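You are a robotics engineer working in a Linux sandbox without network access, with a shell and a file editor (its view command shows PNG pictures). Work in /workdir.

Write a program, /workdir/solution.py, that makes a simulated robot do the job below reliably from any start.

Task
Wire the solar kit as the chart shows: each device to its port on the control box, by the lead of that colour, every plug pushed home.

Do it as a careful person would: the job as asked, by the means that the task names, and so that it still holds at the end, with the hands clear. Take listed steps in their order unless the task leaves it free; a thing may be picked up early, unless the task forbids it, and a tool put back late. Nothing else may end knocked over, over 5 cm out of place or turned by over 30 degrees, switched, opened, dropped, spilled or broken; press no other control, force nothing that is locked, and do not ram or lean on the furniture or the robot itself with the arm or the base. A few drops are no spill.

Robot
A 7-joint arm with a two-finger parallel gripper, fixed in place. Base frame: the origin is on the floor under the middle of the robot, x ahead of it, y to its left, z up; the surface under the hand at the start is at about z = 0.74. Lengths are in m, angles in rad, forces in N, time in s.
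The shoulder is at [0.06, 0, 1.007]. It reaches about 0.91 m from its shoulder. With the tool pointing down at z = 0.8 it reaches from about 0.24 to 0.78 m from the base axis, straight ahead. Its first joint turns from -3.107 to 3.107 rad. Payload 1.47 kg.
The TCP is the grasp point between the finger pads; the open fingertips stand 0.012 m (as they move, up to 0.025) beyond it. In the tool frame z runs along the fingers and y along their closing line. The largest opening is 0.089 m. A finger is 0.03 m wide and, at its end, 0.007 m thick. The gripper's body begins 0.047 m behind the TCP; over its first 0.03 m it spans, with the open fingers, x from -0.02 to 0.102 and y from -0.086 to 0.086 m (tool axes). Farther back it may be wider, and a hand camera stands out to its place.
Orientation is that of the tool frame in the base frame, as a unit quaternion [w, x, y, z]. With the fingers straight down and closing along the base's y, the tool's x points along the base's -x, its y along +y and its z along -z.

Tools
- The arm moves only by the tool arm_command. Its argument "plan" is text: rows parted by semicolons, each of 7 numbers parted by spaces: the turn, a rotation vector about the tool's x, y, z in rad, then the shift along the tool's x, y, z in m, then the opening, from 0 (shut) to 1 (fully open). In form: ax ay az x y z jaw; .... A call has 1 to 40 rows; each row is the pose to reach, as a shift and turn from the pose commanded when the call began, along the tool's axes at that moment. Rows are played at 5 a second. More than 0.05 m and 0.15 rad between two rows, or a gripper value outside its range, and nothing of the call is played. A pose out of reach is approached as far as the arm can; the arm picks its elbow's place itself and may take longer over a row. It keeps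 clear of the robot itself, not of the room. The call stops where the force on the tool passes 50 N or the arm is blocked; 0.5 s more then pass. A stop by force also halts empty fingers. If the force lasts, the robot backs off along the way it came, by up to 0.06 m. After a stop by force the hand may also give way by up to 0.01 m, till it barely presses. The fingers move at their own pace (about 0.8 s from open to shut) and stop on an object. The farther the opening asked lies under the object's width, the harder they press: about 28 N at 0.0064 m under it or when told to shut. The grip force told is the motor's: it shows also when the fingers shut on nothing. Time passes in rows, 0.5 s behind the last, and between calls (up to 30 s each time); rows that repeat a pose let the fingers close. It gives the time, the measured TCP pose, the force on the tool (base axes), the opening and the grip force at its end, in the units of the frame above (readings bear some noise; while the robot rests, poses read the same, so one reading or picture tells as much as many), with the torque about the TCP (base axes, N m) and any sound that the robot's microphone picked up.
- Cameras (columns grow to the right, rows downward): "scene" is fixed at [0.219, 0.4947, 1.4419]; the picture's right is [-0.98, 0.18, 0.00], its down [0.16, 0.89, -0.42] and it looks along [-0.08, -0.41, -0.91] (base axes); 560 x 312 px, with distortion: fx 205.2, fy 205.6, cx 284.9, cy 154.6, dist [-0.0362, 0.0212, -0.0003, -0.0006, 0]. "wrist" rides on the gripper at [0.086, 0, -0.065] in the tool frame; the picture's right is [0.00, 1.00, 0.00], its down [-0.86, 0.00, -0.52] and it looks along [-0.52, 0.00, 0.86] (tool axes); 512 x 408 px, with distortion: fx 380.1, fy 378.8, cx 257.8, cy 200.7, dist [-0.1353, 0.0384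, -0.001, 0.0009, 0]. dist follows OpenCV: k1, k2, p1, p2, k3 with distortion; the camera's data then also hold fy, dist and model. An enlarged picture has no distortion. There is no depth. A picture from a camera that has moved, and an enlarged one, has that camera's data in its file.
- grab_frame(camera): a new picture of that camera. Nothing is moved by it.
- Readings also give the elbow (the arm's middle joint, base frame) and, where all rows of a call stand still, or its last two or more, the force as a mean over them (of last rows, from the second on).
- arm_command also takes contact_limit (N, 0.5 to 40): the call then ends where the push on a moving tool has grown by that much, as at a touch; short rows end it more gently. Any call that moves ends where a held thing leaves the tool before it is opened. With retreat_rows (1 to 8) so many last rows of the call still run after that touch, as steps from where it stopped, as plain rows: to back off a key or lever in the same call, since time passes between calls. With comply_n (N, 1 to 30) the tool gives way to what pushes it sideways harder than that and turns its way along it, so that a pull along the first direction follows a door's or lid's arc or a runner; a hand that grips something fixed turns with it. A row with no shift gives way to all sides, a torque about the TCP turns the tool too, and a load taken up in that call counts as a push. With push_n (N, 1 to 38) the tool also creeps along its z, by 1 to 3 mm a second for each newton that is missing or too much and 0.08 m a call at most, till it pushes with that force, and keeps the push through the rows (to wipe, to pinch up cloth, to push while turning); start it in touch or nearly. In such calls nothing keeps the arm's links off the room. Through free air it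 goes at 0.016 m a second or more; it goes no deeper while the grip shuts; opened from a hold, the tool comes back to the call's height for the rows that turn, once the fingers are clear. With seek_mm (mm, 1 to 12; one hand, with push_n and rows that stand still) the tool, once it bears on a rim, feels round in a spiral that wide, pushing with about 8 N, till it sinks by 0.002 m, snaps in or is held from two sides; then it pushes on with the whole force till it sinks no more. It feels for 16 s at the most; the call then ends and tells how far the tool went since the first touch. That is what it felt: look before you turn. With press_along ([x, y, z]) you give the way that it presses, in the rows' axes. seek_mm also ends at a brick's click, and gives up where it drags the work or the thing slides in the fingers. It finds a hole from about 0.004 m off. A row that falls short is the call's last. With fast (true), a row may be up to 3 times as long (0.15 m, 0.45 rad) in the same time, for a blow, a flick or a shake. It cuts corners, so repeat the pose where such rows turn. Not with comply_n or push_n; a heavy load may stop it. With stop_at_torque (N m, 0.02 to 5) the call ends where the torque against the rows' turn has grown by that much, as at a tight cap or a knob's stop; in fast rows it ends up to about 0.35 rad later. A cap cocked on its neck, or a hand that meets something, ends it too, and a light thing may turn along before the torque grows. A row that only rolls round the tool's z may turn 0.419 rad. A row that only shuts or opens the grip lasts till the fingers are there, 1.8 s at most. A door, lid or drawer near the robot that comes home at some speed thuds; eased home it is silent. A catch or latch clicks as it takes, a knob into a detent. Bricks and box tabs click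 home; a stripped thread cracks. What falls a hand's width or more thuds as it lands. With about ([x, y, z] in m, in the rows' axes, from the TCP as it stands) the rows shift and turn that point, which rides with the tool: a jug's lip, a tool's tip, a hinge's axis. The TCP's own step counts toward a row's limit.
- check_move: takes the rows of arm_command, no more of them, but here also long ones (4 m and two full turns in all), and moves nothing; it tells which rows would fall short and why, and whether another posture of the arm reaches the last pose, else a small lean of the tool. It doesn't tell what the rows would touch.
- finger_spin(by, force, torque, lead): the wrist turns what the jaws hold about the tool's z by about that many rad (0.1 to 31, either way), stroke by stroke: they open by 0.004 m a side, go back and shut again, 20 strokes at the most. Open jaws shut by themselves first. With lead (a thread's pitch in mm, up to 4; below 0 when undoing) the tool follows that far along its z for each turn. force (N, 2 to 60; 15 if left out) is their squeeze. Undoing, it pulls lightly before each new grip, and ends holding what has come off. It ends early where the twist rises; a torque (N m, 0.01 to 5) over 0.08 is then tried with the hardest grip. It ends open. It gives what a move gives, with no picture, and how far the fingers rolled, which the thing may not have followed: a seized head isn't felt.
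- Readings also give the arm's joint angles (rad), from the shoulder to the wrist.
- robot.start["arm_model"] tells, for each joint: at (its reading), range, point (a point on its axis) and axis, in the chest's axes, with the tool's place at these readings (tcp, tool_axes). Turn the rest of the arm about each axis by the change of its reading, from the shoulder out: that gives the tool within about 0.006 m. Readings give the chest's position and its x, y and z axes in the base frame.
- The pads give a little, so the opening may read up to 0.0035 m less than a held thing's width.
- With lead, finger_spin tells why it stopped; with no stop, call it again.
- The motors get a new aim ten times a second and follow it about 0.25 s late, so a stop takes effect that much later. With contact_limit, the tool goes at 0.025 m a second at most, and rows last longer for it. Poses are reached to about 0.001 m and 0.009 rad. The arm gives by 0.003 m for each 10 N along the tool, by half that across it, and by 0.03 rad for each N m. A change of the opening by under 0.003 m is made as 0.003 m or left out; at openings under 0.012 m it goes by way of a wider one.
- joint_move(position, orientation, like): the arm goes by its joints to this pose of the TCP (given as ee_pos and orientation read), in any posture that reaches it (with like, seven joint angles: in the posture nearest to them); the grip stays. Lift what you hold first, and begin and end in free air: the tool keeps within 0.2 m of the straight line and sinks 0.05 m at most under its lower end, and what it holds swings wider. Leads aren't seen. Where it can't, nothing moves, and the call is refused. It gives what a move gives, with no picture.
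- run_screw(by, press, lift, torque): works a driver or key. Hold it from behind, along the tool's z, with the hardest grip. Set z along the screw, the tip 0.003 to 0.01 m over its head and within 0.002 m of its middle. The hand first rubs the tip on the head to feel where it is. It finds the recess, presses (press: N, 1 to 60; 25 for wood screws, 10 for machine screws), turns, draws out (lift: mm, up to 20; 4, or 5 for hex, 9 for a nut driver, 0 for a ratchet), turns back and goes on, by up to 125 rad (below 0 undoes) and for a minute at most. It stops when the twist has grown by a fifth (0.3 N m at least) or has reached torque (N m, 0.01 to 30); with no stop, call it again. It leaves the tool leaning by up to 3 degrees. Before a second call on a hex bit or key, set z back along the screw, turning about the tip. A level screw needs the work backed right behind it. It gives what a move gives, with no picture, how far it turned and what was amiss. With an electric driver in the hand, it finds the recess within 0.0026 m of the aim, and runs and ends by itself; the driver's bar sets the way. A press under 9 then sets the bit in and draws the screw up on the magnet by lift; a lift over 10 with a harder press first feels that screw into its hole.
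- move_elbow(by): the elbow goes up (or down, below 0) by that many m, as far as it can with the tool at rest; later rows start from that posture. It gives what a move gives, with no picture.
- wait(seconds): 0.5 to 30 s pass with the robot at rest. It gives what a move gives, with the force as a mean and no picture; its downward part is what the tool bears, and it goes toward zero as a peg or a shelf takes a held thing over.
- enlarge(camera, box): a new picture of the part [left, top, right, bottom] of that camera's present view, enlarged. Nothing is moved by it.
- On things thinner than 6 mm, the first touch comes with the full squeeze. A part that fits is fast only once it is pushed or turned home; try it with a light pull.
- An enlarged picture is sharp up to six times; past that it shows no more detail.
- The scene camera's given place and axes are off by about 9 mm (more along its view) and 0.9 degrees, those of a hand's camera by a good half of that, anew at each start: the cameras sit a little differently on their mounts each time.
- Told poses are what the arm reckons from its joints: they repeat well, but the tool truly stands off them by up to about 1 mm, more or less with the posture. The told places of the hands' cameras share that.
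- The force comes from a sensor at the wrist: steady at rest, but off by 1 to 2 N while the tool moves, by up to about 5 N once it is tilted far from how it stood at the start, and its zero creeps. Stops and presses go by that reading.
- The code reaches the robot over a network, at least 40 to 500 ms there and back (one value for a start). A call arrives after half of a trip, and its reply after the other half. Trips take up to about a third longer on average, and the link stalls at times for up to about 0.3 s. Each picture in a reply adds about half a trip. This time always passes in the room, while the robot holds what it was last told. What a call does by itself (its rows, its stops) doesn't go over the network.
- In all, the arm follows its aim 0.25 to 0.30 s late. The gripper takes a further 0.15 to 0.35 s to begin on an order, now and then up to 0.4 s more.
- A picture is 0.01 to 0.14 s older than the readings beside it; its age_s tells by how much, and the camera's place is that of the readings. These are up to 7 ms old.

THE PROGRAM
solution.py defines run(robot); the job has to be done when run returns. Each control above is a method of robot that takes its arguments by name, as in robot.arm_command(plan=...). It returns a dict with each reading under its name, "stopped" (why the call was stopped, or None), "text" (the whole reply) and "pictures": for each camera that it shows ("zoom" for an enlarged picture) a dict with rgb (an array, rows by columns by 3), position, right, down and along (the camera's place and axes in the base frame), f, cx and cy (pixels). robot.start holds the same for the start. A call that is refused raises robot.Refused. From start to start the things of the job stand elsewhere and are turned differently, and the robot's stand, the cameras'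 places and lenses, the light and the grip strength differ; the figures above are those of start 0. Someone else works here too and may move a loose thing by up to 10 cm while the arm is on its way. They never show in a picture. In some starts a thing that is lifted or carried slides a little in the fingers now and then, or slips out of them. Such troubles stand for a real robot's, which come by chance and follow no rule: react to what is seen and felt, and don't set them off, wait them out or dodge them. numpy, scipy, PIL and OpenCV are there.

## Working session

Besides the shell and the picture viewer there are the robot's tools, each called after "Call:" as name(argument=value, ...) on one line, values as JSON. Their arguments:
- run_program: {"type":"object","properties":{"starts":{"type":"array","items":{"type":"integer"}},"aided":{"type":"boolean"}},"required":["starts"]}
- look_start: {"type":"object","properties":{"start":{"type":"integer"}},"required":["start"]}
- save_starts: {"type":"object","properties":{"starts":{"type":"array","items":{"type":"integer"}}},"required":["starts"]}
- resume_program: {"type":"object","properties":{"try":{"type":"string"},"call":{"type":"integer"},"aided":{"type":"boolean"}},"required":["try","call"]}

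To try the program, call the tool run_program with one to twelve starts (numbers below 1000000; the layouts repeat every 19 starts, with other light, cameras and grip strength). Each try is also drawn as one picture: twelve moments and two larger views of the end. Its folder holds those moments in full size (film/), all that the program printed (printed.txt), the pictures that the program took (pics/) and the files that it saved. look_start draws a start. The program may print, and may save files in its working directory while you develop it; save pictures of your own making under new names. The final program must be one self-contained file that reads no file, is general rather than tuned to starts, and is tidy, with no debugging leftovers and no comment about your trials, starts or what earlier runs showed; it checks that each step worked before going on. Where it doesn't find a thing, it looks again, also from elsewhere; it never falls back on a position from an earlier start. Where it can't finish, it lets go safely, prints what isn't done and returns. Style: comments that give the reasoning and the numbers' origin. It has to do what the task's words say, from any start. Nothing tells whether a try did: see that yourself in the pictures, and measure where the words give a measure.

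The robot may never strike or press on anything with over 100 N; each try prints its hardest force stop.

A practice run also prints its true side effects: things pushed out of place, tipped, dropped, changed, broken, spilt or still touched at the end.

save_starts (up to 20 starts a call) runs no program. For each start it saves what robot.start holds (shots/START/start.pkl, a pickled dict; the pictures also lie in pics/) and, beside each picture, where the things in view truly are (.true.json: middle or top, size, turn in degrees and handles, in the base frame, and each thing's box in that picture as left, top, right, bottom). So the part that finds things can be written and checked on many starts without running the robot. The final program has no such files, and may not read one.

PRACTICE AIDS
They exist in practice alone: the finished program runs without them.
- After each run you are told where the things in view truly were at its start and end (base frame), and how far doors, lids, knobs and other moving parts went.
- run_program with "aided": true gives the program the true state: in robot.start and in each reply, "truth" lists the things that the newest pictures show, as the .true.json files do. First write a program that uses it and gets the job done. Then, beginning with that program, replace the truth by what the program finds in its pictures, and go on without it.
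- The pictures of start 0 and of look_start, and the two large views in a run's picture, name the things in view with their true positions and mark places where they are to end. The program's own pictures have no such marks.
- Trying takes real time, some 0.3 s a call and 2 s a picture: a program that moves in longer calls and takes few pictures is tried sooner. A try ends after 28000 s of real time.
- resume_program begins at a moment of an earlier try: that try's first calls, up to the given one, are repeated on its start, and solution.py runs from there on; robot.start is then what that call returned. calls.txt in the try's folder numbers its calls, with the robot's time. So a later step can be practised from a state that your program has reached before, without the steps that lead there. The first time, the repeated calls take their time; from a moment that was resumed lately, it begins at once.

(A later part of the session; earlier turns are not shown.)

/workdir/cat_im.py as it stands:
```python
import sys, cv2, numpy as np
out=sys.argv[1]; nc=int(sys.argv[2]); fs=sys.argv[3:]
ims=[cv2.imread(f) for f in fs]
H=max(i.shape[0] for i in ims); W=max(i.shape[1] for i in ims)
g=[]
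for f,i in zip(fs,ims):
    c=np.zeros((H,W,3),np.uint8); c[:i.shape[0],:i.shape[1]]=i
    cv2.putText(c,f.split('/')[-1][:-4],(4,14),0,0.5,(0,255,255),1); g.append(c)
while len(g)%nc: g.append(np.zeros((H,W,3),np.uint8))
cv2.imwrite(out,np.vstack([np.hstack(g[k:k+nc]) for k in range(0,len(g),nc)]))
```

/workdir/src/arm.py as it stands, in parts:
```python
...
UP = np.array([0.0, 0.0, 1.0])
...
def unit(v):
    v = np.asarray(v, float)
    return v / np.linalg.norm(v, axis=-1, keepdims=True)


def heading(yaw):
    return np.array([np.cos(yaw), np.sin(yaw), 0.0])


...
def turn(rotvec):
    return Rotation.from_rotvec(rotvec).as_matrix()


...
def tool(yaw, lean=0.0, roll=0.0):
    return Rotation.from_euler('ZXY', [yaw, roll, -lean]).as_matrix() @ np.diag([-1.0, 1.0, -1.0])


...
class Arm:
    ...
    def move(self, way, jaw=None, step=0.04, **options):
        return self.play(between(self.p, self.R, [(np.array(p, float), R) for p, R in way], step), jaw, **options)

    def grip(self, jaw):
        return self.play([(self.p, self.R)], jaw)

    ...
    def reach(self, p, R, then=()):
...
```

View /workdir/v/a.png

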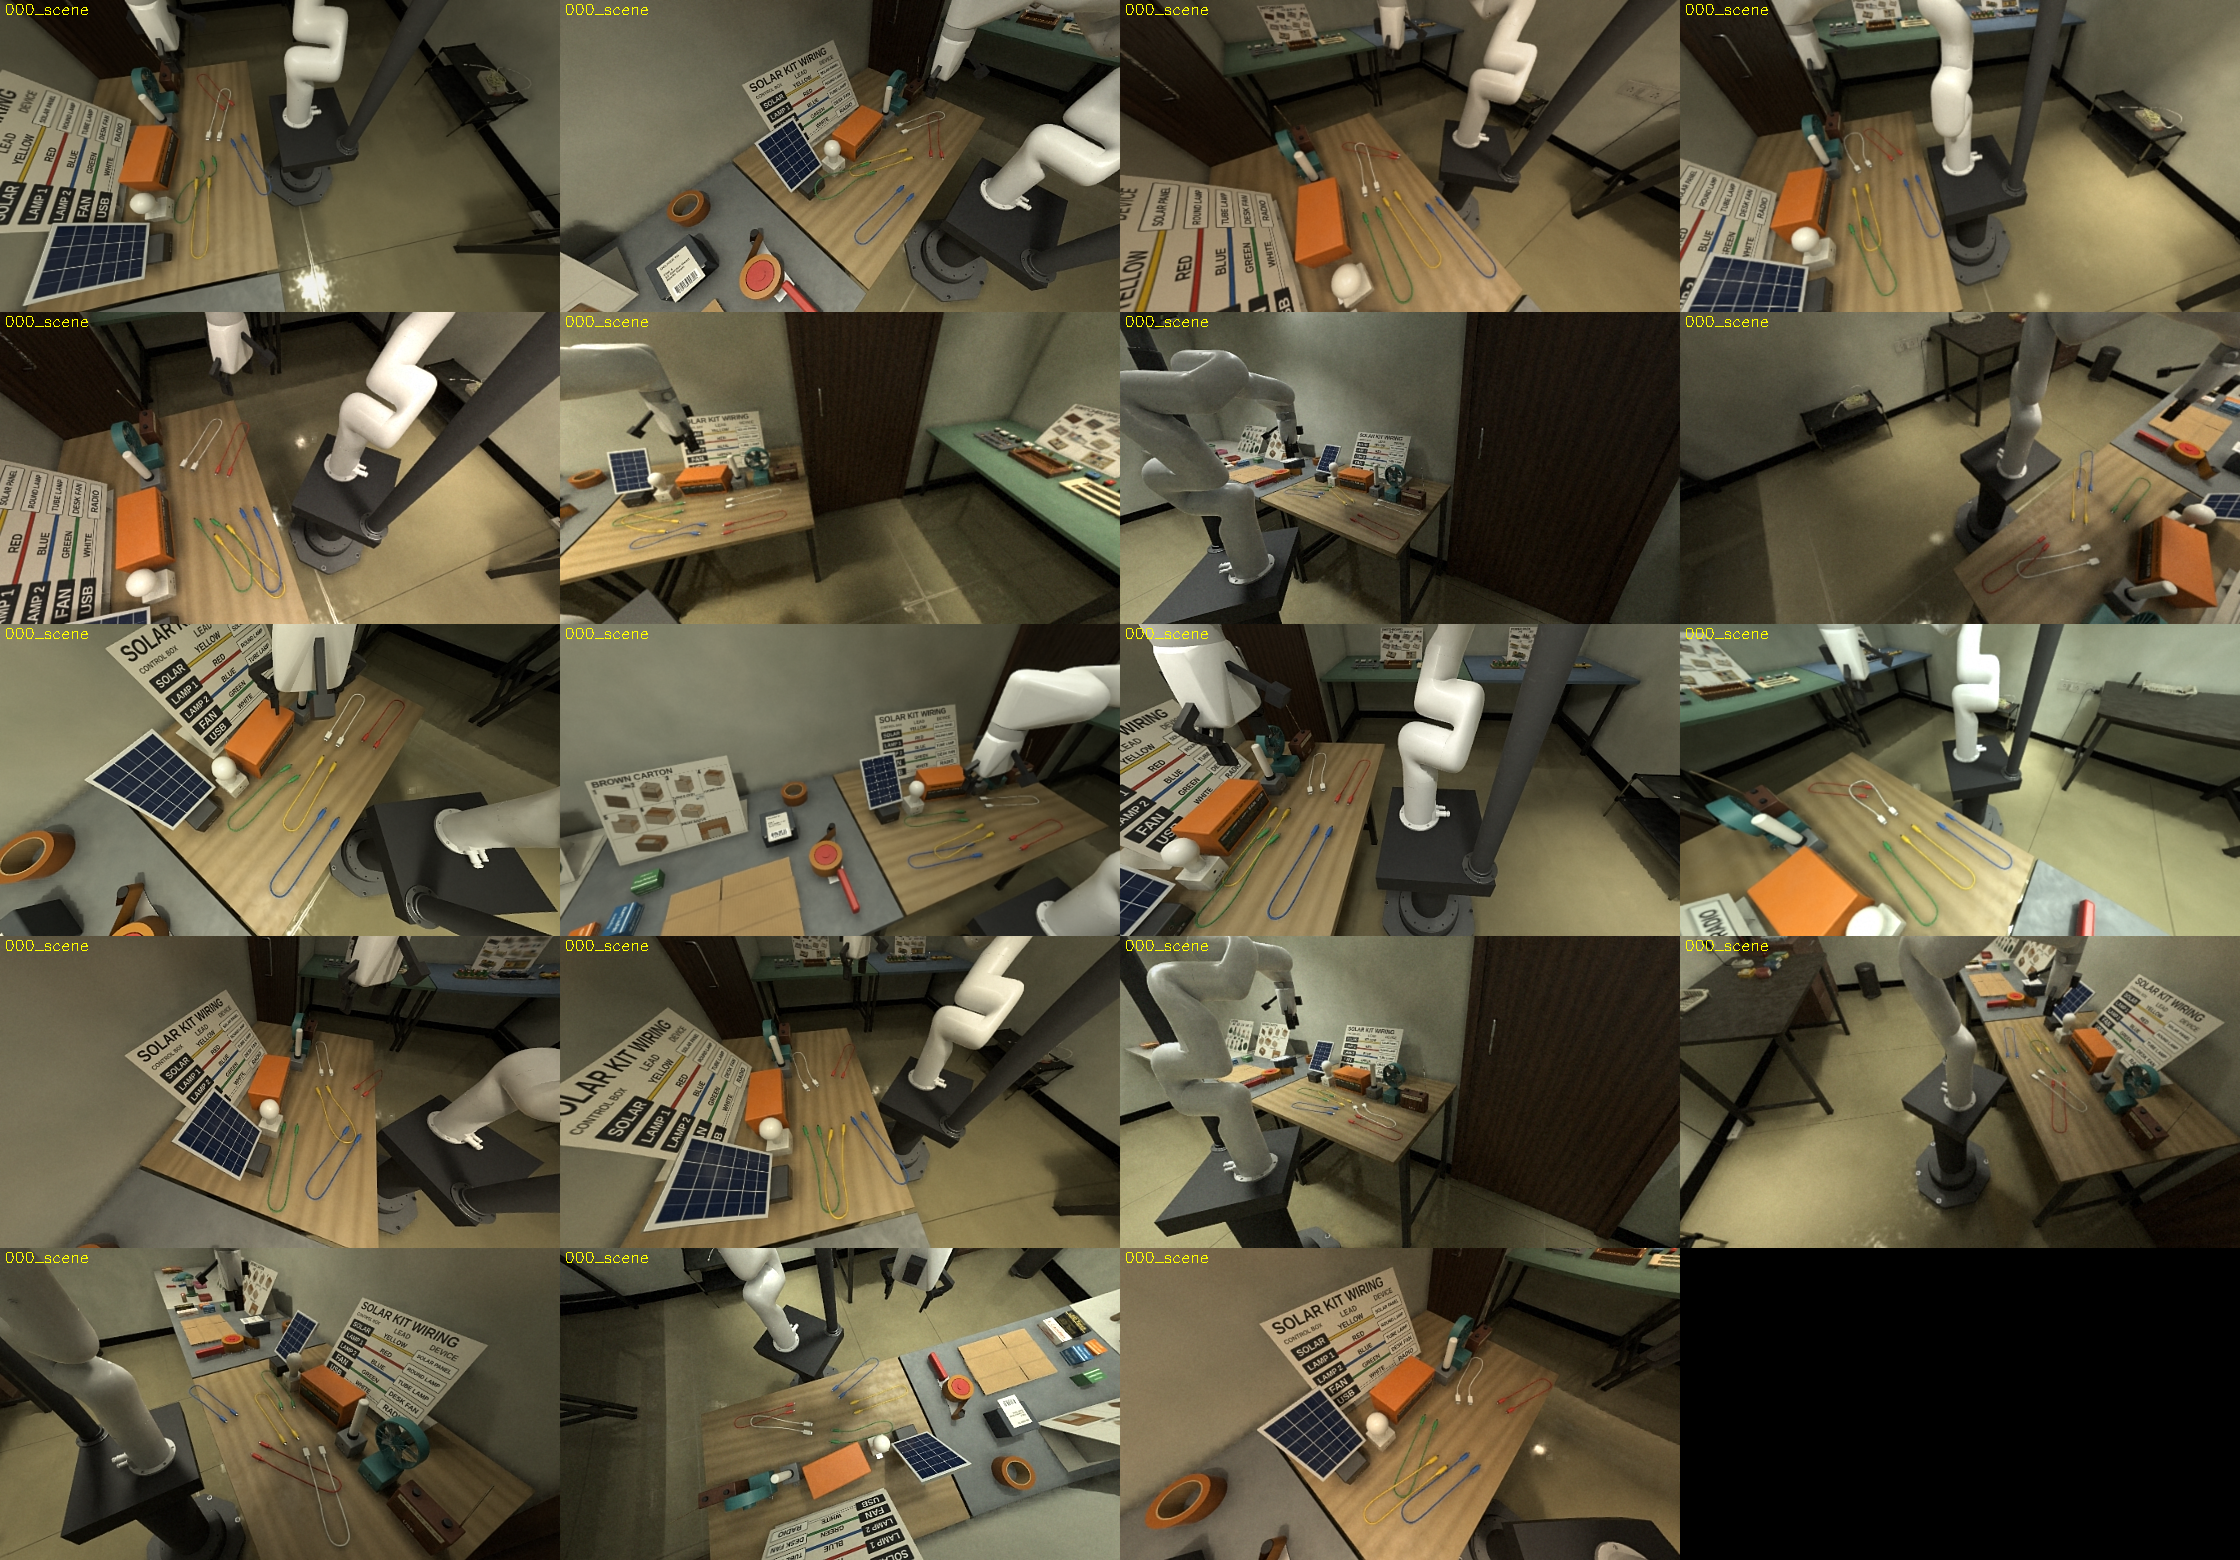

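```bash
cd /workdir && python3 cat_im.py v/a.png 5 $(for i in 0 1 2 3 4 5 6 7 8 9 10 11 12 13 14 15 16 17 18; do echo shots/$i/pics/000_wrist.png; done); python3 -c "
import pickle,json,numpy as np
np.set_printoptions(precision=3,suppress=True,linewidth=170)
for s in range(19):
    d=pickle.load(open(f'shots/{s}/start.pkl','rb'))
    T=json.load(open(f'shots/{s}/pics/000_scene.true.json'))['things']
    b=[t for t in T if t['name']=='control box']
    print(s,np.array(d['ee_pos']),np.array(d['orientation']),np.array(d['joint angles']),np.array(d['chest position']),[ (t['centre'],t['yaw']) for t in b], [(t['name'],t['centre'],t.get('yaw')) for t in T if 'plug' not in t['name'] and 'lead' not in t['name'] and 'box' not in t['name']])
"
```

```text
0 [ 0.415 -0.038  1.054] [ 0.     0.     1.    -0.001] [ 1.255 -0.885 -0.899  2.142 -0.653  1.635 -2.608] [ 0.    -0.     1.007] [([0.613, 0.119, 0.793], -99.0)] []
1 [0.391 0.026 1.054] [ 0.001 -0.001  1.    -0.001] [ 1.276 -0.86  -0.796  2.22  -0.574  1.597 -2.471] [-0.     0.     1.007] [([0.605, 0.129, 0.793], -85.0)] []
2 [0.391 0.018 1.064] [0. 0. 1. 0.] [ 1.272 -0.862 -0.791  2.189 -0.571  1.628 -2.489] [ 0.    -0.     1.007] [] []
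3 [ 0.468 -0.227  1.059] [0. 0. 1. 0.] [-0.518 -0.044  0.009  1.826  0.     1.361  2.632] [-0.    -0.     1.007] [([0.587, 0.073, 0.793], -92.0)] []
4 [0.381 0.092 1.076] [ 0.     0.     1.    -0.001] [ 1.187 -0.663 -0.637  2.173 -0.377  1.532 -2.468] [-0.    -0.     1.007] [] []
5 [0.47  0.253 1.123] [ 0.     0.     1.    -0.001] [ 0.408  0.033  0.148  1.553 -0.005  1.555 -2.583] [0.    0.    1.007] [([0.562, 0.516, 0.793], -52.0)] []
6 [0.167 0.344 1.05 ] [0. 0. 1. 0.] [ 1.265 -0.405  0.003  2.199  0.002  1.347 -1.874] [-0.     0.     1.007] [([0.45, 0.567, 0.793], -41.0)] []
7 [0.346 0.348 1.054] [-0.001 -0.001  1.     0.   ] [ 0.855 -0.098  0.024  1.899  0.003  1.34  -2.264] [ 0.    -0.     1.007] [] [('red tape gun', [0.438, 0.649, 0.769], 2.0)]
8 [0.301 0.437 1.029] [0. 0. 1. 0.] [ 1.052  0.07   0.014  1.782 -0.002  1.29  -2.075] [-0.    -0.     1.007] [([0.398, 0.529, 0.793], -37.0)] []
9 [0.368 0.133 1.055] [ 0.    -0.001  1.    -0.001] [ 1.166 -0.606 -0.567  2.234 -0.314  1.443 -2.417] [-0.    -0.     1.007] [([0.64, -0.029, 0.793], -100.0)] []
10 [0.359 0.181 1.106] [ 0.    -0.001  1.     0.   ] [ 1.075 -0.469 -0.396  2.049 -0.176  1.531 -2.416] [ 0.    -0.     1.007] [([0.628, 0.083, 0.793], -93.0)] []
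11 [0.388 0.055 1.071] [0. 0. 1. 0.] [ 1.321 -0.806 -0.761  2.173 -0.52   1.609 -2.424] [-0.    -0.     1.007] [] []
12 [0.359 0.292 1.112] [0.001 0.    1.    0.001] [ 0.719 -0.195  0.047  1.834  0.009  1.501 -2.375] [ 0.    -0.     1.007] [([0.498, 0.484, 0.793], -39.0)] []
13 [0.421 0.02  1.094] [0. 0. 1. 0.] [ 1.375 -0.777 -0.857  2.021 -0.562  1.676 -2.52 ] [-0.     0.     1.007] [] []
14 [0.182 0.471 1.125] [0. 0. 1. 0.] [ 1.307  0.051  0.01   1.529  0.     1.562 -1.824] [-0.    -0.     1.007] [([0.419, 0.527, 0.793], -47.0)] []
15 [0.246 0.307 1.058] [0.    0.001 1.    0.001] [ 1.028 -0.412 -0.003  2.182  0.     1.368 -2.115] [-0.    -0.     1.007] [([0.427, 0.542, 0.793], -48.0)] []
16 [0.439 0.262 1.041] [ 0.    -0.001  1.     0.   ] [ 0.604 -0.065  0.     1.899  0.     1.307 -2.538] [ 0.    -0.     1.007] [] [('red tape gun', [0.438, 0.499, 0.769], 2.0)]
17 [-0.022  0.465  1.108] [0.    0.    1.    0.001] [ 1.71  -0.012  0.035  1.653  0.     1.501 -1.395] [ 0.    -0.     1.007] [] []
18 [0.397 0.044 1.089] [-0.001 -0.001  1.    -0.001] [ 1.407 -0.838 -0.798  2.089 -0.565  1.691 -2.412] [ 0.    -0.     1.007] [] []
```

View /workdir/v/a.png

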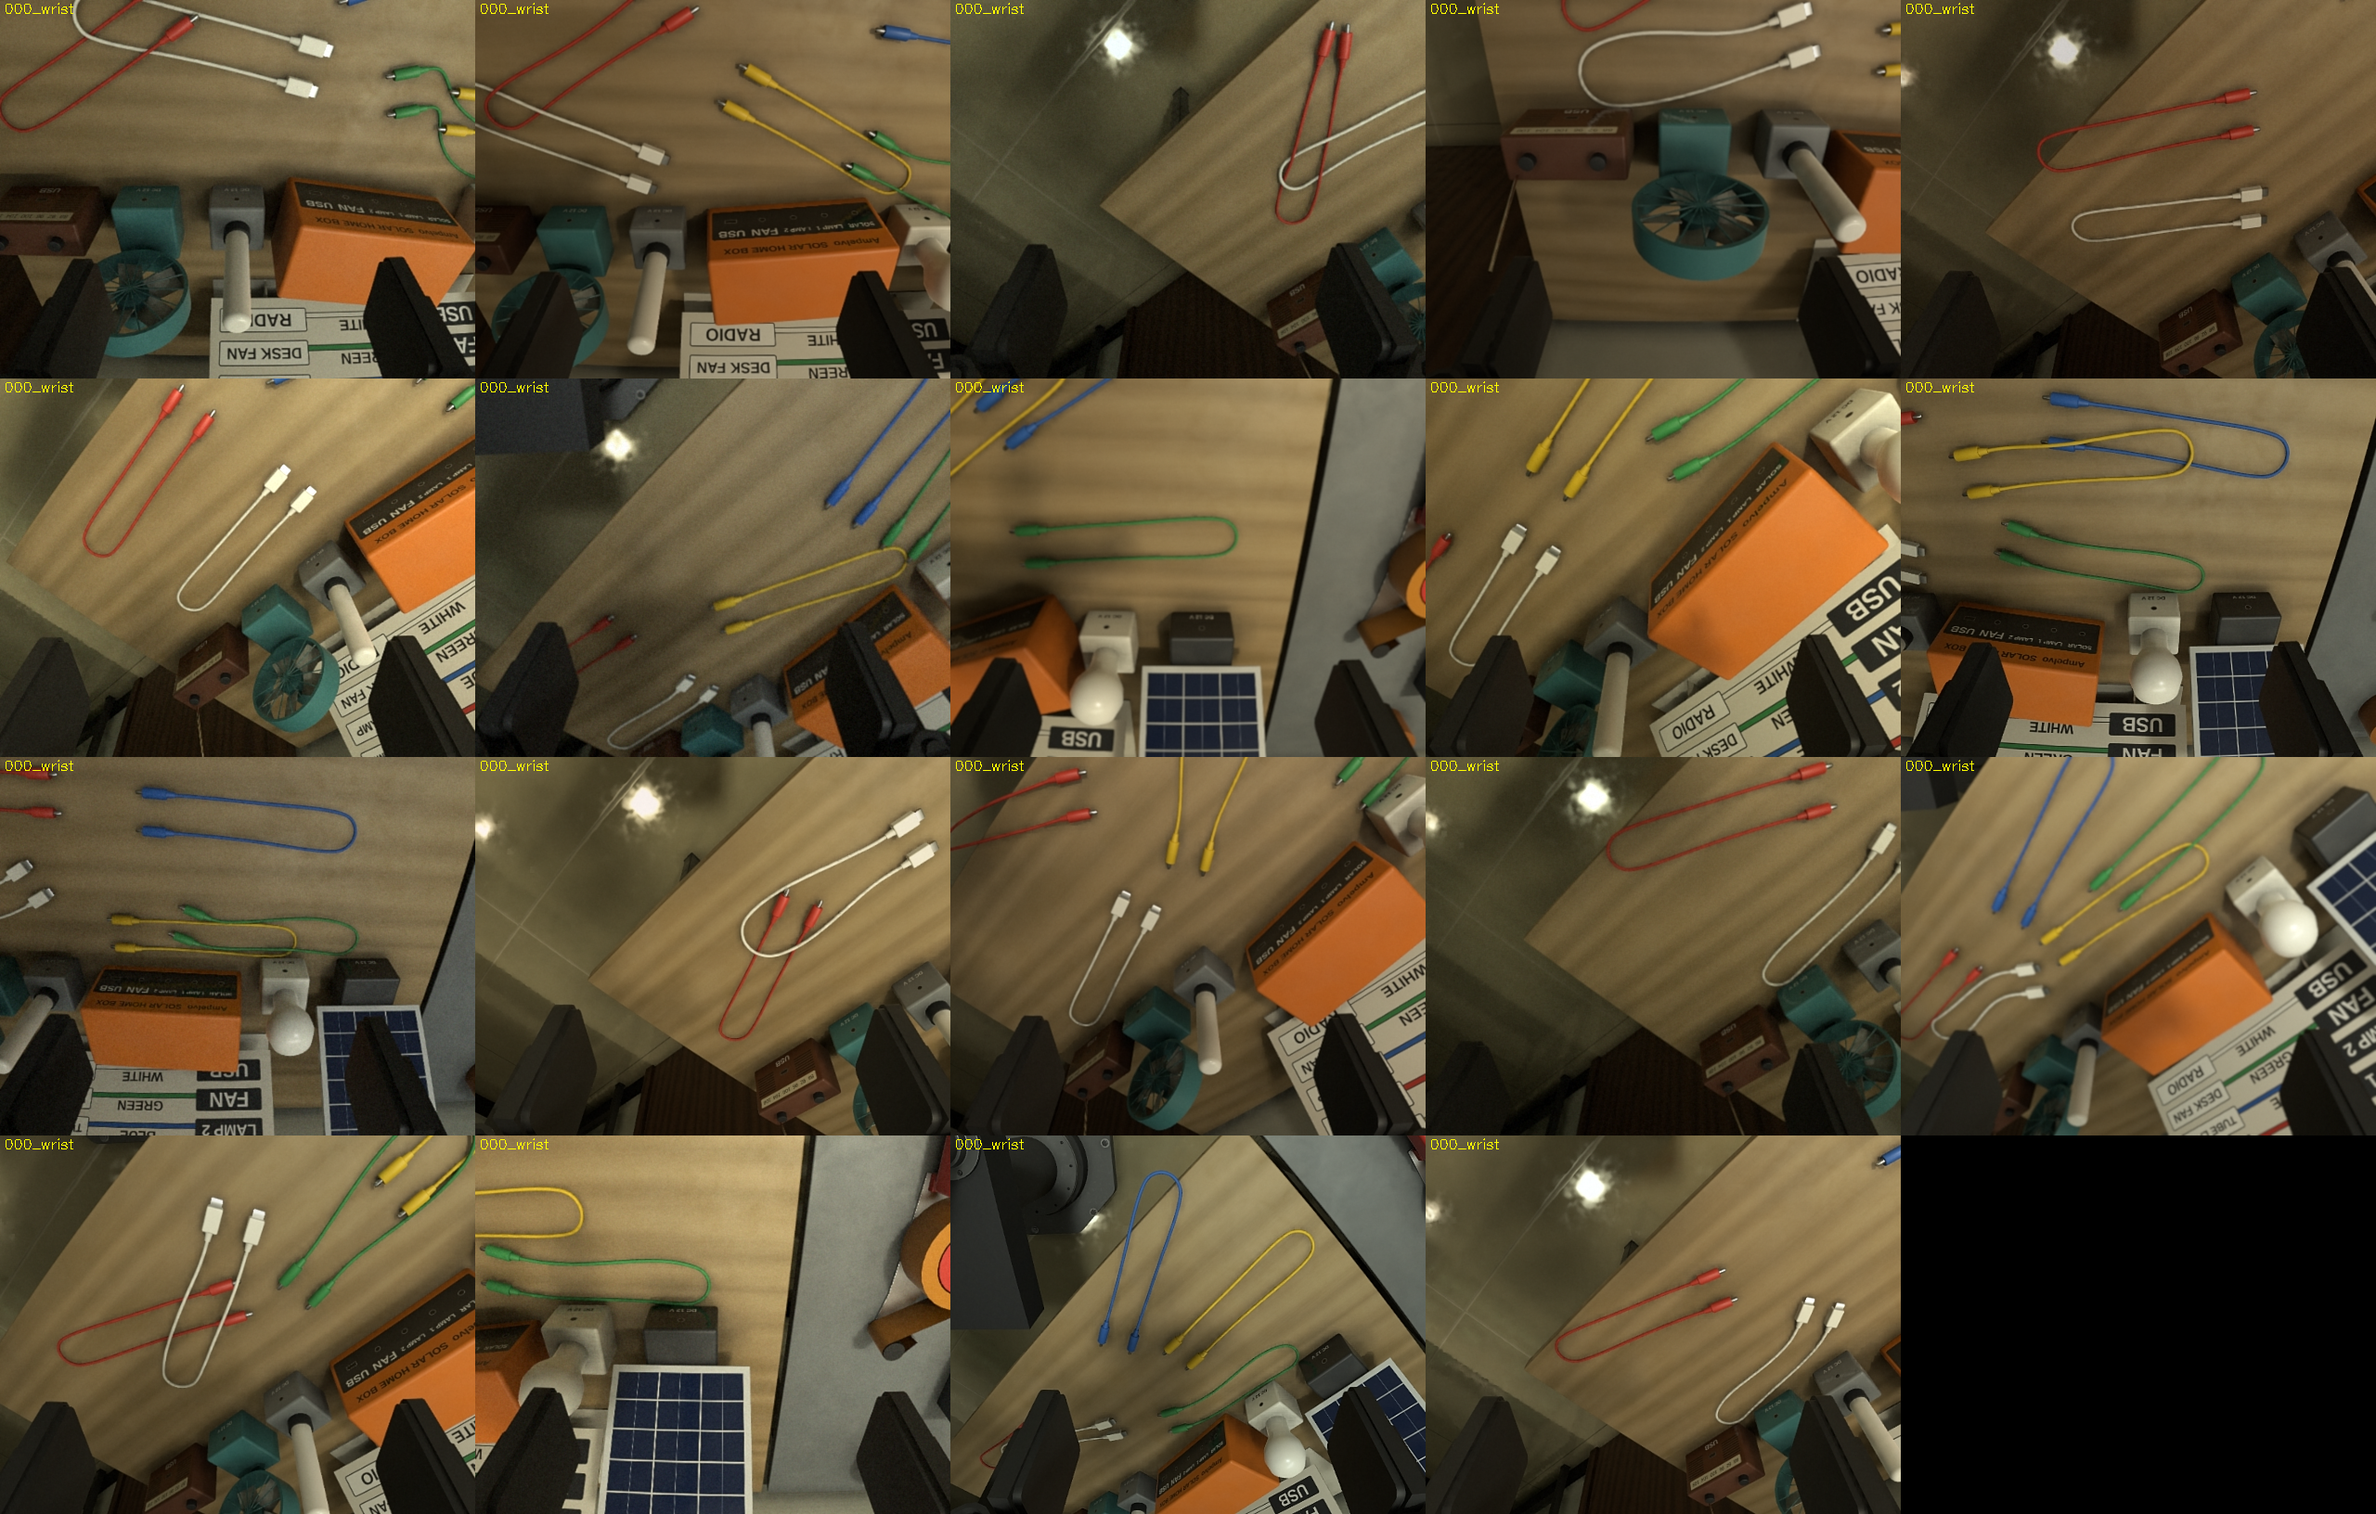

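```bash
cd /workdir && cat > src/see.py <<'EOF'


class Picture:
    """A picture with its camera; mount is the camera's shift and turn from where it is told to be."""

    def __init__(self, data, mount=np.zeros(6)):
        self.data, self.rgb = data, data['rgb']
        self.height, self.width = self.rgb.shape[:2]
        told = Rotation.from_matrix(np.array([data['right'], data['down'], data['along']]).T).as_matrix()
        self.c, self.R = data['position'] + told @ mount[:3], told @ turn(mount[3:])
        self.K = np.array([[data['f'], 0, data['cx']], [0, data.get('fy', data['f']), data['cy']], [0, 0, 1.0]])
        self.dist = np.array(data.get('dist', np.zeros(5)), float)

    def rays(self, pixels):
        flat = cv2.undistortPoints(np.array(pixels, float).reshape(-1, 1, 2), self.K, self.dist).reshape(-1, 2)
        return unit(np.c_[flat, np.ones(len(flat))] @ self.R.T)

    def on_level(self, pixels, z):
        rays = self.rays(pixels)
        return self.c + rays * ((z - self.c[2]) / rays[:, 2:])

    def pixels(self, points):
        local = (np.asarray(points) - self.c) @ self.R
        x, y = (np.clip(local[..., k] / np.maximum(local[..., 2], 1e-3), -2, 2) for k in (0, 1))
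        k1, k2, p1, p2, k3 = self.dist
        r2 = x * x + y * y
        radial = 1 + r2 * (k1 + r2 * (k2 + r2 * k3))
        u = x * radial + 2 * p1 * x * y + p2 * (r2 + 2 * x * x)
        v = y * radial + 2 * p2 * x * y + p1 * (r2 + 2 * y * y)
        return np.stack([self.K[0, 0] * u + self.K[0, 2], self.K[1, 1] * v + self.K[1, 2]], -1)

    def sample(self, points):
        """The colours at a grid of points, and which of them lie in the picture."""
        uv = self.pixels(points).astype(np.float32)
        inside = (uv > 0).all(-1) & (uv < (self.width - 1, self.height - 1)).all(-1)
        return cv2.remap(self.rgb, uv[..., 0], uv[..., 1], cv2.INTER_CUBIC).astype(np.float32), inside


def hull(pixels):
    return cv2.convexHull(np.asarray(pixels, np.float32))[:, 0]


def block(x, y, z):
    return np.array(list(itertools.product(x, y, z)), float)


def find_box(picture):
    """(overlap, middle of the port face, heading into that face) of the best orange box outline."""
    hue, sat, value = cv2.split(cv2.cvtColor(cv2.GaussianBlur(picture.rgb, (0, 0), 0.7).astype(np.float32),
                                             cv2.COLOR_RGB2HSV))
    orange = ((hue > 17) & (hue < 31.5) & (sat > 0.64) & (value > 45)).astype(np.uint8)
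    count, labels, stats, _ = cv2.connectedComponentsWithStats(cv2.morphologyEx(orange, cv2.MORPH_OPEN, np.ones((2, 2))))
    corners = block((-BOX[0] / 2, BOX[0] / 2), (-BOX[1] / 2, BOX[1] / 2), (TABLE, TABLE + BOX[2]))
    best = (0.0, None, None)
    for k in 1 + np.argsort(-stats[1:, cv2.CC_STAT_AREA])[:5]:
        seen = hull(np.argwhere(labels == k)[:, ::-1])
        middle = picture.on_level(seen.mean(0), TABLE + BOX[2] / 2)[0]
        if stats[k, cv2.CC_STAT_AREA] < 100 or not 0.3 < np.hypot(*middle[:2]) < 1.0:
            continue

        def miss(x):
            model = hull(picture.pixels(corners @ turn(UP * x[2]).T + (x[0], x[1], 0)))
            both = cv2.intersectConvexConvex(model, seen)[0]
            return 1 - both / (cv2.contourArea(model) + cv2.contourArea(seen) - both)

        facing = np.arctan2(middle[1], middle[0])
        for yaw in facing + np.array([-0.5, 0, 0.5]):
            x = np.array([*middle[:2], yaw])
            fit = minimize(miss, x, method='Nelder-Mead', options=dict(
                initial_simplex=[x, *(x + np.diag([0.02, 0.02, 0.2]))], xatol=5e-4, fatol=1e-3))
            if 1 - fit.fun > best[0] and abs(fit.x[2] - facing) < 1.1:
                best = (1 - fit.fun, np.array([*fit.x[:2], SOCKET_LEVEL]) - heading(fit.x[2]) * BOX[0] / 2, fit.x[2])
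    return best
EOF
cat > src/head.py <<'EOF'
import itertools
import cv2
import numpy as np
from scipy.optimize import least_squares, minimize
from scipy.spatial.transform import Rotation
TABLE = 0.74
BOX = (0.11, 0.21, 0.105)
SOCKET_LEVEL = TABLE + 0.035
EOF
cat > t6.py <<'EOF'
for f in ('head','arm','see'): exec(open(f'src/{f}.py').read())
import json
np.set_printoptions(precision=3,suppress=True,linewidth=170)
for s in range(19):
    d=pickle.load(open(f'shots/{s}/start.pkl','rb'))
    T=json.load(open(f'shots/{s}/pics/000_scene.true.json'))['things']+json.load(open(f'shots/{s}/pics/000_wrist.true.json'))['things']
    b=[t for t in T if t['name']=='control box']
    tr=None
    if b: y=np.radians(b[0]['yaw']+90); tr=np.array(b[0]['centre'])-heading(y)*0.055
    out=[]
    for cam in ('scene','wrist'):
        t0=time.time(); sc,c,yaw=find_box(Picture(d['pictures'][cam]))
        out.append('%.2f'%sc+(' %s %.0f'%(c[:2],np.degrees(yaw)) if c is not None else ''))
        if cam=='scene' and tr is None: tr,y=c,yaw
    pl={(t['name'][:3],round(float((np.array(t['centre'])-tr)@heading(y)),3),round(float((np.array(t['centre'])-tr)@heading(y+np.pi/2)),2)) for t in T if 'plug' in t['name']} if tr is not None else []
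    print(s,out,(tr[:2],round(np.degrees(y))) if b else None, sorted(pl,key=lambda a:-a[1])[:3])
EOF
python3 t6.py
```

```text
0 ['0.94 [0.565 0.134] -8', '0.92 [0.559 0.127] -9'] (array([0.559, 0.128]), -9) [('yel', -0.095, 0.08), ('gre', -0.107, 0.01), ('whi', -0.112, -0.12)]
1 ['0.86 [0.531 0.121] 8', '0.93 [0.558 0.123] 4'] (array([0.55 , 0.124]), 5) [('gre', -0.041, 0.09), ('whi', -0.046, -0.18), ('gre', -0.081, 0.11)]
2 ['0.96 [0.443 0.474] 33', '0.00'] None [('gre', -0.056, 0.02), ('whi', -0.076, -0.08), ('gre', -0.101, 0.01)]
3 ['0.88 [0.519 0.079] 3', '0.40 [0.601 0.077] -52'] (array([0.532, 0.075]), -2) [('yel', -0.076, -0.05), ('gre', -0.076, 0.1), ('whi', -0.081, -0.16)]
4 ['0.89 [0.46  0.432] 46', '0.08 [0.922 0.135] 13'] None [('whi', -0.051, -0.23), ('gre', -0.061, 0.02), ('whi', -0.086, -0.2)]
5 ['0.92 [0.52  0.475] 37', '0.63 [0.537 0.456] 38'] (array([0.519, 0.482]), 38) [('gre', -0.052, 0.1), ('whi', -0.06, -0.13), ('whi', -0.104, -0.14)]
6 ['0.61 [0.419 0.644] 29', '0.38 [0.417 0.516] 50'] (array([0.414, 0.525]), 49) [('gre', -0.023, 0.16), ('whi', -0.048, -0.22), ('gre', -0.067, 0.14)]
7 ['0.84 [0.578 0.091] 17', '0.78 [0.59  0.066] 33'] None [('gre', -0.072, 0.1), ('gre', -0.116, 0.11), ('whi', -0.13, -0.12)]
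8 ['0.92 [0.368 0.485] 53', '0.96 [0.367 0.483] 53'] (array([0.365, 0.485]), 53) [('gre', -0.049, 0.03), ('gre', -0.09, 0.05), ('whi', -0.112, -0.15)]
9 ['0.75 [ 0.591 -0.032] 13', '0.91 [ 0.589 -0.015] -8'] (array([ 0.586, -0.019]), -10) [('whi', -0.033, -0.17), ('whi', -0.077, -0.17), ('gre', -0.086, -0.03)]
10 ['0.86 [0.518 0.077] 3', '0.96 [0.575 0.08 ] -2'] (array([0.573, 0.086]), -3) [('yel', -0.035, -0.07), ('gre', -0.054, 0.02), ('yel', -0.08, -0.07)]
11 ['0.83 [0.508 0.441] 55', '0.00'] None [('gre', -0.063, 0.05), ('gre', -0.105, 0.06), ('yel', -0.146, 0.1)]
12 ['0.90 [0.472 0.428] 51', '0.93 [0.465 0.436] 51'] (array([0.463, 0.441]), 51) [('gre', -0.027, 0.16), ('gre', -0.072, 0.15), ('yel', -0.13, -0.04)]
13 ['0.94 [0.453 0.436] 49', '0.00'] None [('gre', -0.059, 0.13), ('whi', -0.085, -0.07), ('gre', -0.104, 0.14)]
14 ['0.71 [0.38  0.495] 18', '0.98 [0.388 0.494] 44'] (array([0.379, 0.489]), 43) [('whi', -0.078, -0.19), ('yel', -0.084, -0.09), ('gre', -0.086, 0.04)]
15 ['0.78 [0.351 0.511] 23', '0.71 [0.396 0.498] 43'] (array([0.386, 0.505]), 42) [('gre', -0.092, -0.05), ('yel', -0.112, 0.09), ('red', -0.136, -0.15)]
16 ['0.79 [ 0.588 -0.038] -3', '0.36 [ 0.654 -0.049] 59'] None [('gre', -0.06, 0.04), ('whi', -0.073, -0.18), ('gre', -0.104, 0.05)]
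17 ['0.84 [0.412 0.451] 53', '0.83 [0.42 0.46] 57'] None [('gre', -0.034, 0.02), ('gre', -0.073, 0.05), ('yel', -0.104, 0.16)]
18 ['0.97 [0.532 0.439] 47', '0.08 [0.801 0.159] 1'] None [('gre', -0.057, 0.03), ('gre', -0.1, 0.02), ('whi', -0.104, -0.12)]
```

```bash
cd /workdir && cat > ex9.py <<'EOF'
def run(robot):
    np.set_printoptions(precision=4,suppress=True,linewidth=150)
    a=Arm(robot); shots=[]
    cam=Picture(robot.start['pictures']['scene'])
    def snap(name):
        X=a.at+a.axes@[0.02,0,-0.06]
        u,v=cam.pixels(X); half=75
        u=np.clip(u,half*1.6+1,559-half*1.6); v=np.clip(v,half+1,311-half)
        z=robot.enlarge(camera='scene',box=[int(u-half*1.6),int(v-half),int(u+half*1.6),int(v+half)])
        shots.append(dict(p=a.at,R=a.axes,pic=z['pictures']['zoom'],name=name))
    X=np.array([0.30,0.2,1.13]); d=unit(X-cam.c)
    z=unit(np.cross(np.cross(d,[1,0,-0.5]),d))
    for name,R in (('front',np.c_[d,np.cross(z,d),z]),('back',np.c_[-d,np.cross(z,-d),z]),('side',np.c_[np.cross(d,z),d,z]),('side2',np.c_[np.cross(-d,z),-d,z])):
        if a.reach(X+z*0.06,R):
            a.grip(0.028); snap(name)
            if name=='front': a.grip(0.0); snap('front shut')
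    pickle.dump(shots,open('shots.pkl','wb'))
    # probing the box's face
    yaw=np.radians(-9.4); n=heading(yaw); face=np.array([0.5587,0.128,0.74])
    a.reach(face-n*0.16+UP*0.3,tool(yaw-np.pi/2,0.3))
    for jaw,roll,h in ((0.028,0,0.06),(0.028,0,0.04),(0.028,0.2,0.04),(0.028,-0.2,0.04),(0.028,0,0.08),(0.028,0,0.1),(0.028,0,0.115),(0.02,0,0.04),(0.0,0,0.04)):
        R=tool(yaw-np.pi/2,0.3,roll); p=face-n*0.11+UP*h-heading(yaw+np.pi/2)*0.04
        a.move([(p,R)],jaw=jaw); a.grip(jaw)
        a.move([(p+n*0.105,R)],contact_limit=2.5)
        print(jaw,roll,h,'dist',(face-a.at)@n,a.force,a.reply['ft_torque'],a.reply['stopped'])
        a.move([(p,R)])
EOF
cat src/head.py src/arm.py src/see.py ex9.py > solution.py
```

```text
(no output)
```

Call:
run_program(starts=[0])

```text
start 0: the program ran to its end; ended at 76 s after 47 calls; force stops 0; side effects: none; picture: runs/012_start0/film.png
truly, at the start (base frame, m): yellow lead middle [0.465, 0.361, 0.742]; yellow plug middle [0.433, 0.226, 0.747], turned 176.0 degrees; yellow plug middle [0.477, 0.222, 0.747], turned 176.0 degrees; red lead middle [0.416, -0.225, 0.743]; red plug middle [0.327, -0.114, 0.747], turned 29.0 degrees; red plug middle [0.368, -0.096, 0.747], turned 32.0 degrees; blue lead middle [0.269, 0.205, 0.742]; blue plug middle [0.293, 0.068, 0.746], turned -161.0 degrees; blue plug middle [0.335, 0.083, 0.746], turned -161.0 degrees; green lead middle [0.491, 0.258, 0.743]; green plug middle [0.411, 0.145, 0.746], turned -168.0 degrees; green plug middle [0.455, 0.155, 0.746], turned -168.0 degrees; white lead middle [0.373, -0.1, 0.743]; white plug middle [0.385, 0.038, 0.745], turned -14.0 degrees; white plug middle [0.429, 0.027, 0.745], turned -14.0 degrees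; control box middle [0.613, 0.119, 0.793], turned -99.0 degrees
truly, at the end (base frame, m): yellow lead middle [0.465, 0.361, 0.742]; yellow plug middle [0.433, 0.226, 0.747], turned 176.0 degrees; yellow plug middle [0.477, 0.222, 0.747], turned 176.0 degrees; red lead middle [0.416, -0.225, 0.743]; red plug middle [0.327, -0.114, 0.747], turned 29.0 degrees; red plug middle [0.368, -0.096, 0.747], turned 32.0 degrees; blue lead middle [0.269, 0.205, 0.742]; blue plug middle [0.293, 0.068, 0.746], turned -161.0 degrees; blue plug middle [0.335, 0.083, 0.746], turned -161.0 degrees; green lead middle [0.491, 0.258, 0.743]; green plug middle [0.411, 0.145, 0.746], turned -168.0 degrees; green plug middle [0.455, 0.155, 0.746], turned -168.0 degrees; white lead middle [0.373, -0.1, 0.743]; white plug middle [0.385, 0.038, 0.745], turned -14.0 degrees; white plug middle [0.429, 0.027, 0.745], turned -14.0 degrees; control box middle [0.613, 0.119, 0.793], turned -99.0 degrees
e commanded pose now lies on the row's line, as far along as the tool got
STOP stopped in row 2: the force on the tool changed by as much as was asked; the commanded pose now lies on the row's line, as far along as the tool got [-0.0665  0.0109 -0.0004]
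0.028 -0.2 0.04 dist 0.07242849945125064 [-1.2  0.   0.5] [-0.01, -0.09, 0.0] stopped in row 2: the force on the tool changed by as much as was asked; the commanded pose now lies on the row's line, as far along as the tool got
STOP stopped in row 3: the force on the tool changed by as much as was asked; the commanded pose now lies on the row's line, as far along as the tool got [-0.035   0.0056  0.0001]
0.028 0 0.08 dist 0.04048584876075053 [ 0.  -0.3  0.2] [0.04, 0.01, -0.01] stopped in row 3: the force on the tool changed by as much as was asked; the commanded pose now lies on the row's line, as far along as the tool got
STOP stopped in row 3: the force on the tool changed by as much as was asked; the commanded pose now lies on the row's line, as far along as the tool got [-0.0222  0.0031 -0.0004]
0.028 0 0.1 dist 0.02744941018657723 [-1.6  0.   0.5] [0.04, -0.01, 0.01] stopped in row 3: the force on the tool changed by as much as was asked; the commanded pose now lies on the row's line, as far along as the tool got
STOP stopped in row 3: the force on the tool changed by as much as was asked; the commanded pose now lies on the row's line, as far along as the tool got [-0.0223  0.0036  0.0002]
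0.028 0 0.115 dist 0.027629730383858724 [-0.6  0.   0.5] [0.04, 0.03, -0.01] stopped in row 3: the force on the tool changed by as much as was asked; the commanded pose now lies on the row's line, as far along as the tool got
STOP stopped in row 2: the force on the tool changed by as much as was asked; the commanded pose now lies on the row's line, as far along as the tool got [-0.0551  0.0098  0.0002]
0.02 0 0.04 dist 0.06100191825046543 [-1.1 -0.2  1.1] [0.02, -0.09, -0.01] stopped in row 2: the force on the tool changed by as much as was asked; the commanded pose now lies on the row's line, as far along as the tool got
STOP stopped in row 2: the force on the tool changed by as much as was asked; the commanded pose now lies on the row's line, as far along as the tool got [-0.0455  0.0078  0.0007]
0.0 0 0.04 dist 0.05120417357455523 [ 0.  -0.4 -0.1] [0.04, 0.01, -0.01] stopped in row 2: the force on the tool changed by as much as was asked; the commanded pose now lies on the row's line, as far along as the tool got
```

```bash
cd /workdir && grep -v STOP runs/012_start0/printed.txt | cut -c1-130; cat > t7.py <<'EOF'
for f in ('head','arm','see'): exec(open(f'src/{f}.py').read())
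S=pickle.load(open('runs/012_start0/shots.pkl','rb'))
out=[]
for s in S:
    P=Picture(s['pic']); R=s['R']; e=R[:,1] if 'side' not in s['name'] else R[:,0]
    res=0.0006; a=np.arange(-0.13,0.15,res); b=np.arange(-0.26,0.05,res)
    X=s['p']+a[None,:,None]*e+b[:,None,None]*R[:,2]
    im=P.sample(X)[0]; im=(255*(np.clip(im,0,255)/255)**0.55).astype(np.uint8)
    for k in np.arange(-0.12,0.15,0.02): cv2.line(im,(int((k+0.13)/res),0),(int((k+0.13)/res),999),(255,0,0) if abs(k)<1e-6 else (0,120,255),1)
    for k in np.arange(-0.24,0.05,0.02): cv2.line(im,(0,int((k+0.26)/res)),(999,int((k+0.26)/res)),(255,0,0) if abs(k)<1e-6 else (0,120,255),1)
    cv2.putText(im,s['name'],(5,15),0,0.5,(255,255,0)); out.append(im); print(s['name'],np.linalg.norm(P.c-s['p']))
cv2.imwrite('v/a.png',np.hstack(out)[:,:,::-1])
EOF
python3 t7.py
```

```text
REFUSED it found no way there; nothing moved
reach [0.355 0.222 1.123] room 0.20 [ 0.95 -0.64  0.33  2.96  1.17 -0.86  1.76] [ 1.25 -0.88 -0.9   2.14 -0.65  1.64 -2.61] 0.0
reach [0.355 0.222 1.123] room 0.20 [ 0.95 -0.64  0.33  2.96  1.17 -0.86 -1.38] [ 1.33 -0.59 -0.    2.93  1.19 -1.05 -1.5 ] 3.9
reach [0.355 0.222 1.123] room 0.13 [ 0.51 -0.83  0.67  3.02  1.02 -0.56  0.48] [ 0.5  -0.84  0.67  3.03  1.   -0.56  0.5 ] 8.8
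reach [0.355 0.222 1.123] room 0.11 [-0.15 -1.25  0.48  3.05 -0.92 -0.5  -1.04] [-0.14 -1.25  0.48  3.05 -0.88 -0.49 -1.08] 12.8
reach [0.401 0.154 1.04 ] room 0.33 [-0.27 -0.28  0.74  2.04 -0.06  1.49 -0.97] [-0.25 -0.28  0.72  2.03 -0.07  1.49 -0.96] 16.8
0.028 0 0.06 dist 0.0645215744786179 [-0.4  0.   0.4] [0.01, -0.05, 0.02] stopped in row 2: the force on the tool changed by as mu
0.028 0 0.04 dist 0.06478355765702021 [-0.5 -0.2  0.3] [0.03, -0.06, 0.01] stopped in row 2: the force on the tool changed by as m
0.028 0.2 0.04 dist 0.05477150431374882 [-1.1 -0.3  1.1] [0.07, -0.12, 0.03] stopped in row 2: the force on the tool changed by as
0.028 -0.2 0.04 dist 0.07242849945125064 [-1.2  0.   0.5] [-0.01, -0.09, 0.0] stopped in row 2: the force on the tool changed by a
0.028 0 0.08 dist 0.04048584876075053 [ 0.  -0.3  0.2] [0.04, 0.01, -0.01] stopped in row 3: the force on the tool changed by as m
0.028 0 0.1 dist 0.02744941018657723 [-1.6  0.   0.5] [0.04, -0.01, 0.01] stopped in row 3: the force on the tool changed by as mu
0.028 0 0.115 dist 0.027629730383858724 [-0.6  0.   0.5] [0.04, 0.03, -0.01] stopped in row 3: the force on the tool changed by as
0.02 0 0.04 dist 0.06100191825046543 [-1.1 -0.2  1.1] [0.02, -0.09, -0.01] stopped in row 2: the force on the tool changed by as m
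0.0 0 0.04 dist 0.05120417357455523 [ 0.  -0.4 -0.1] [0.04, 0.01, -0.01] stopped in row 2: the force on the tool changed by as muc
back 0.4406857497128765
side 0.44092278235536886
side2 0.44076843126521664
```

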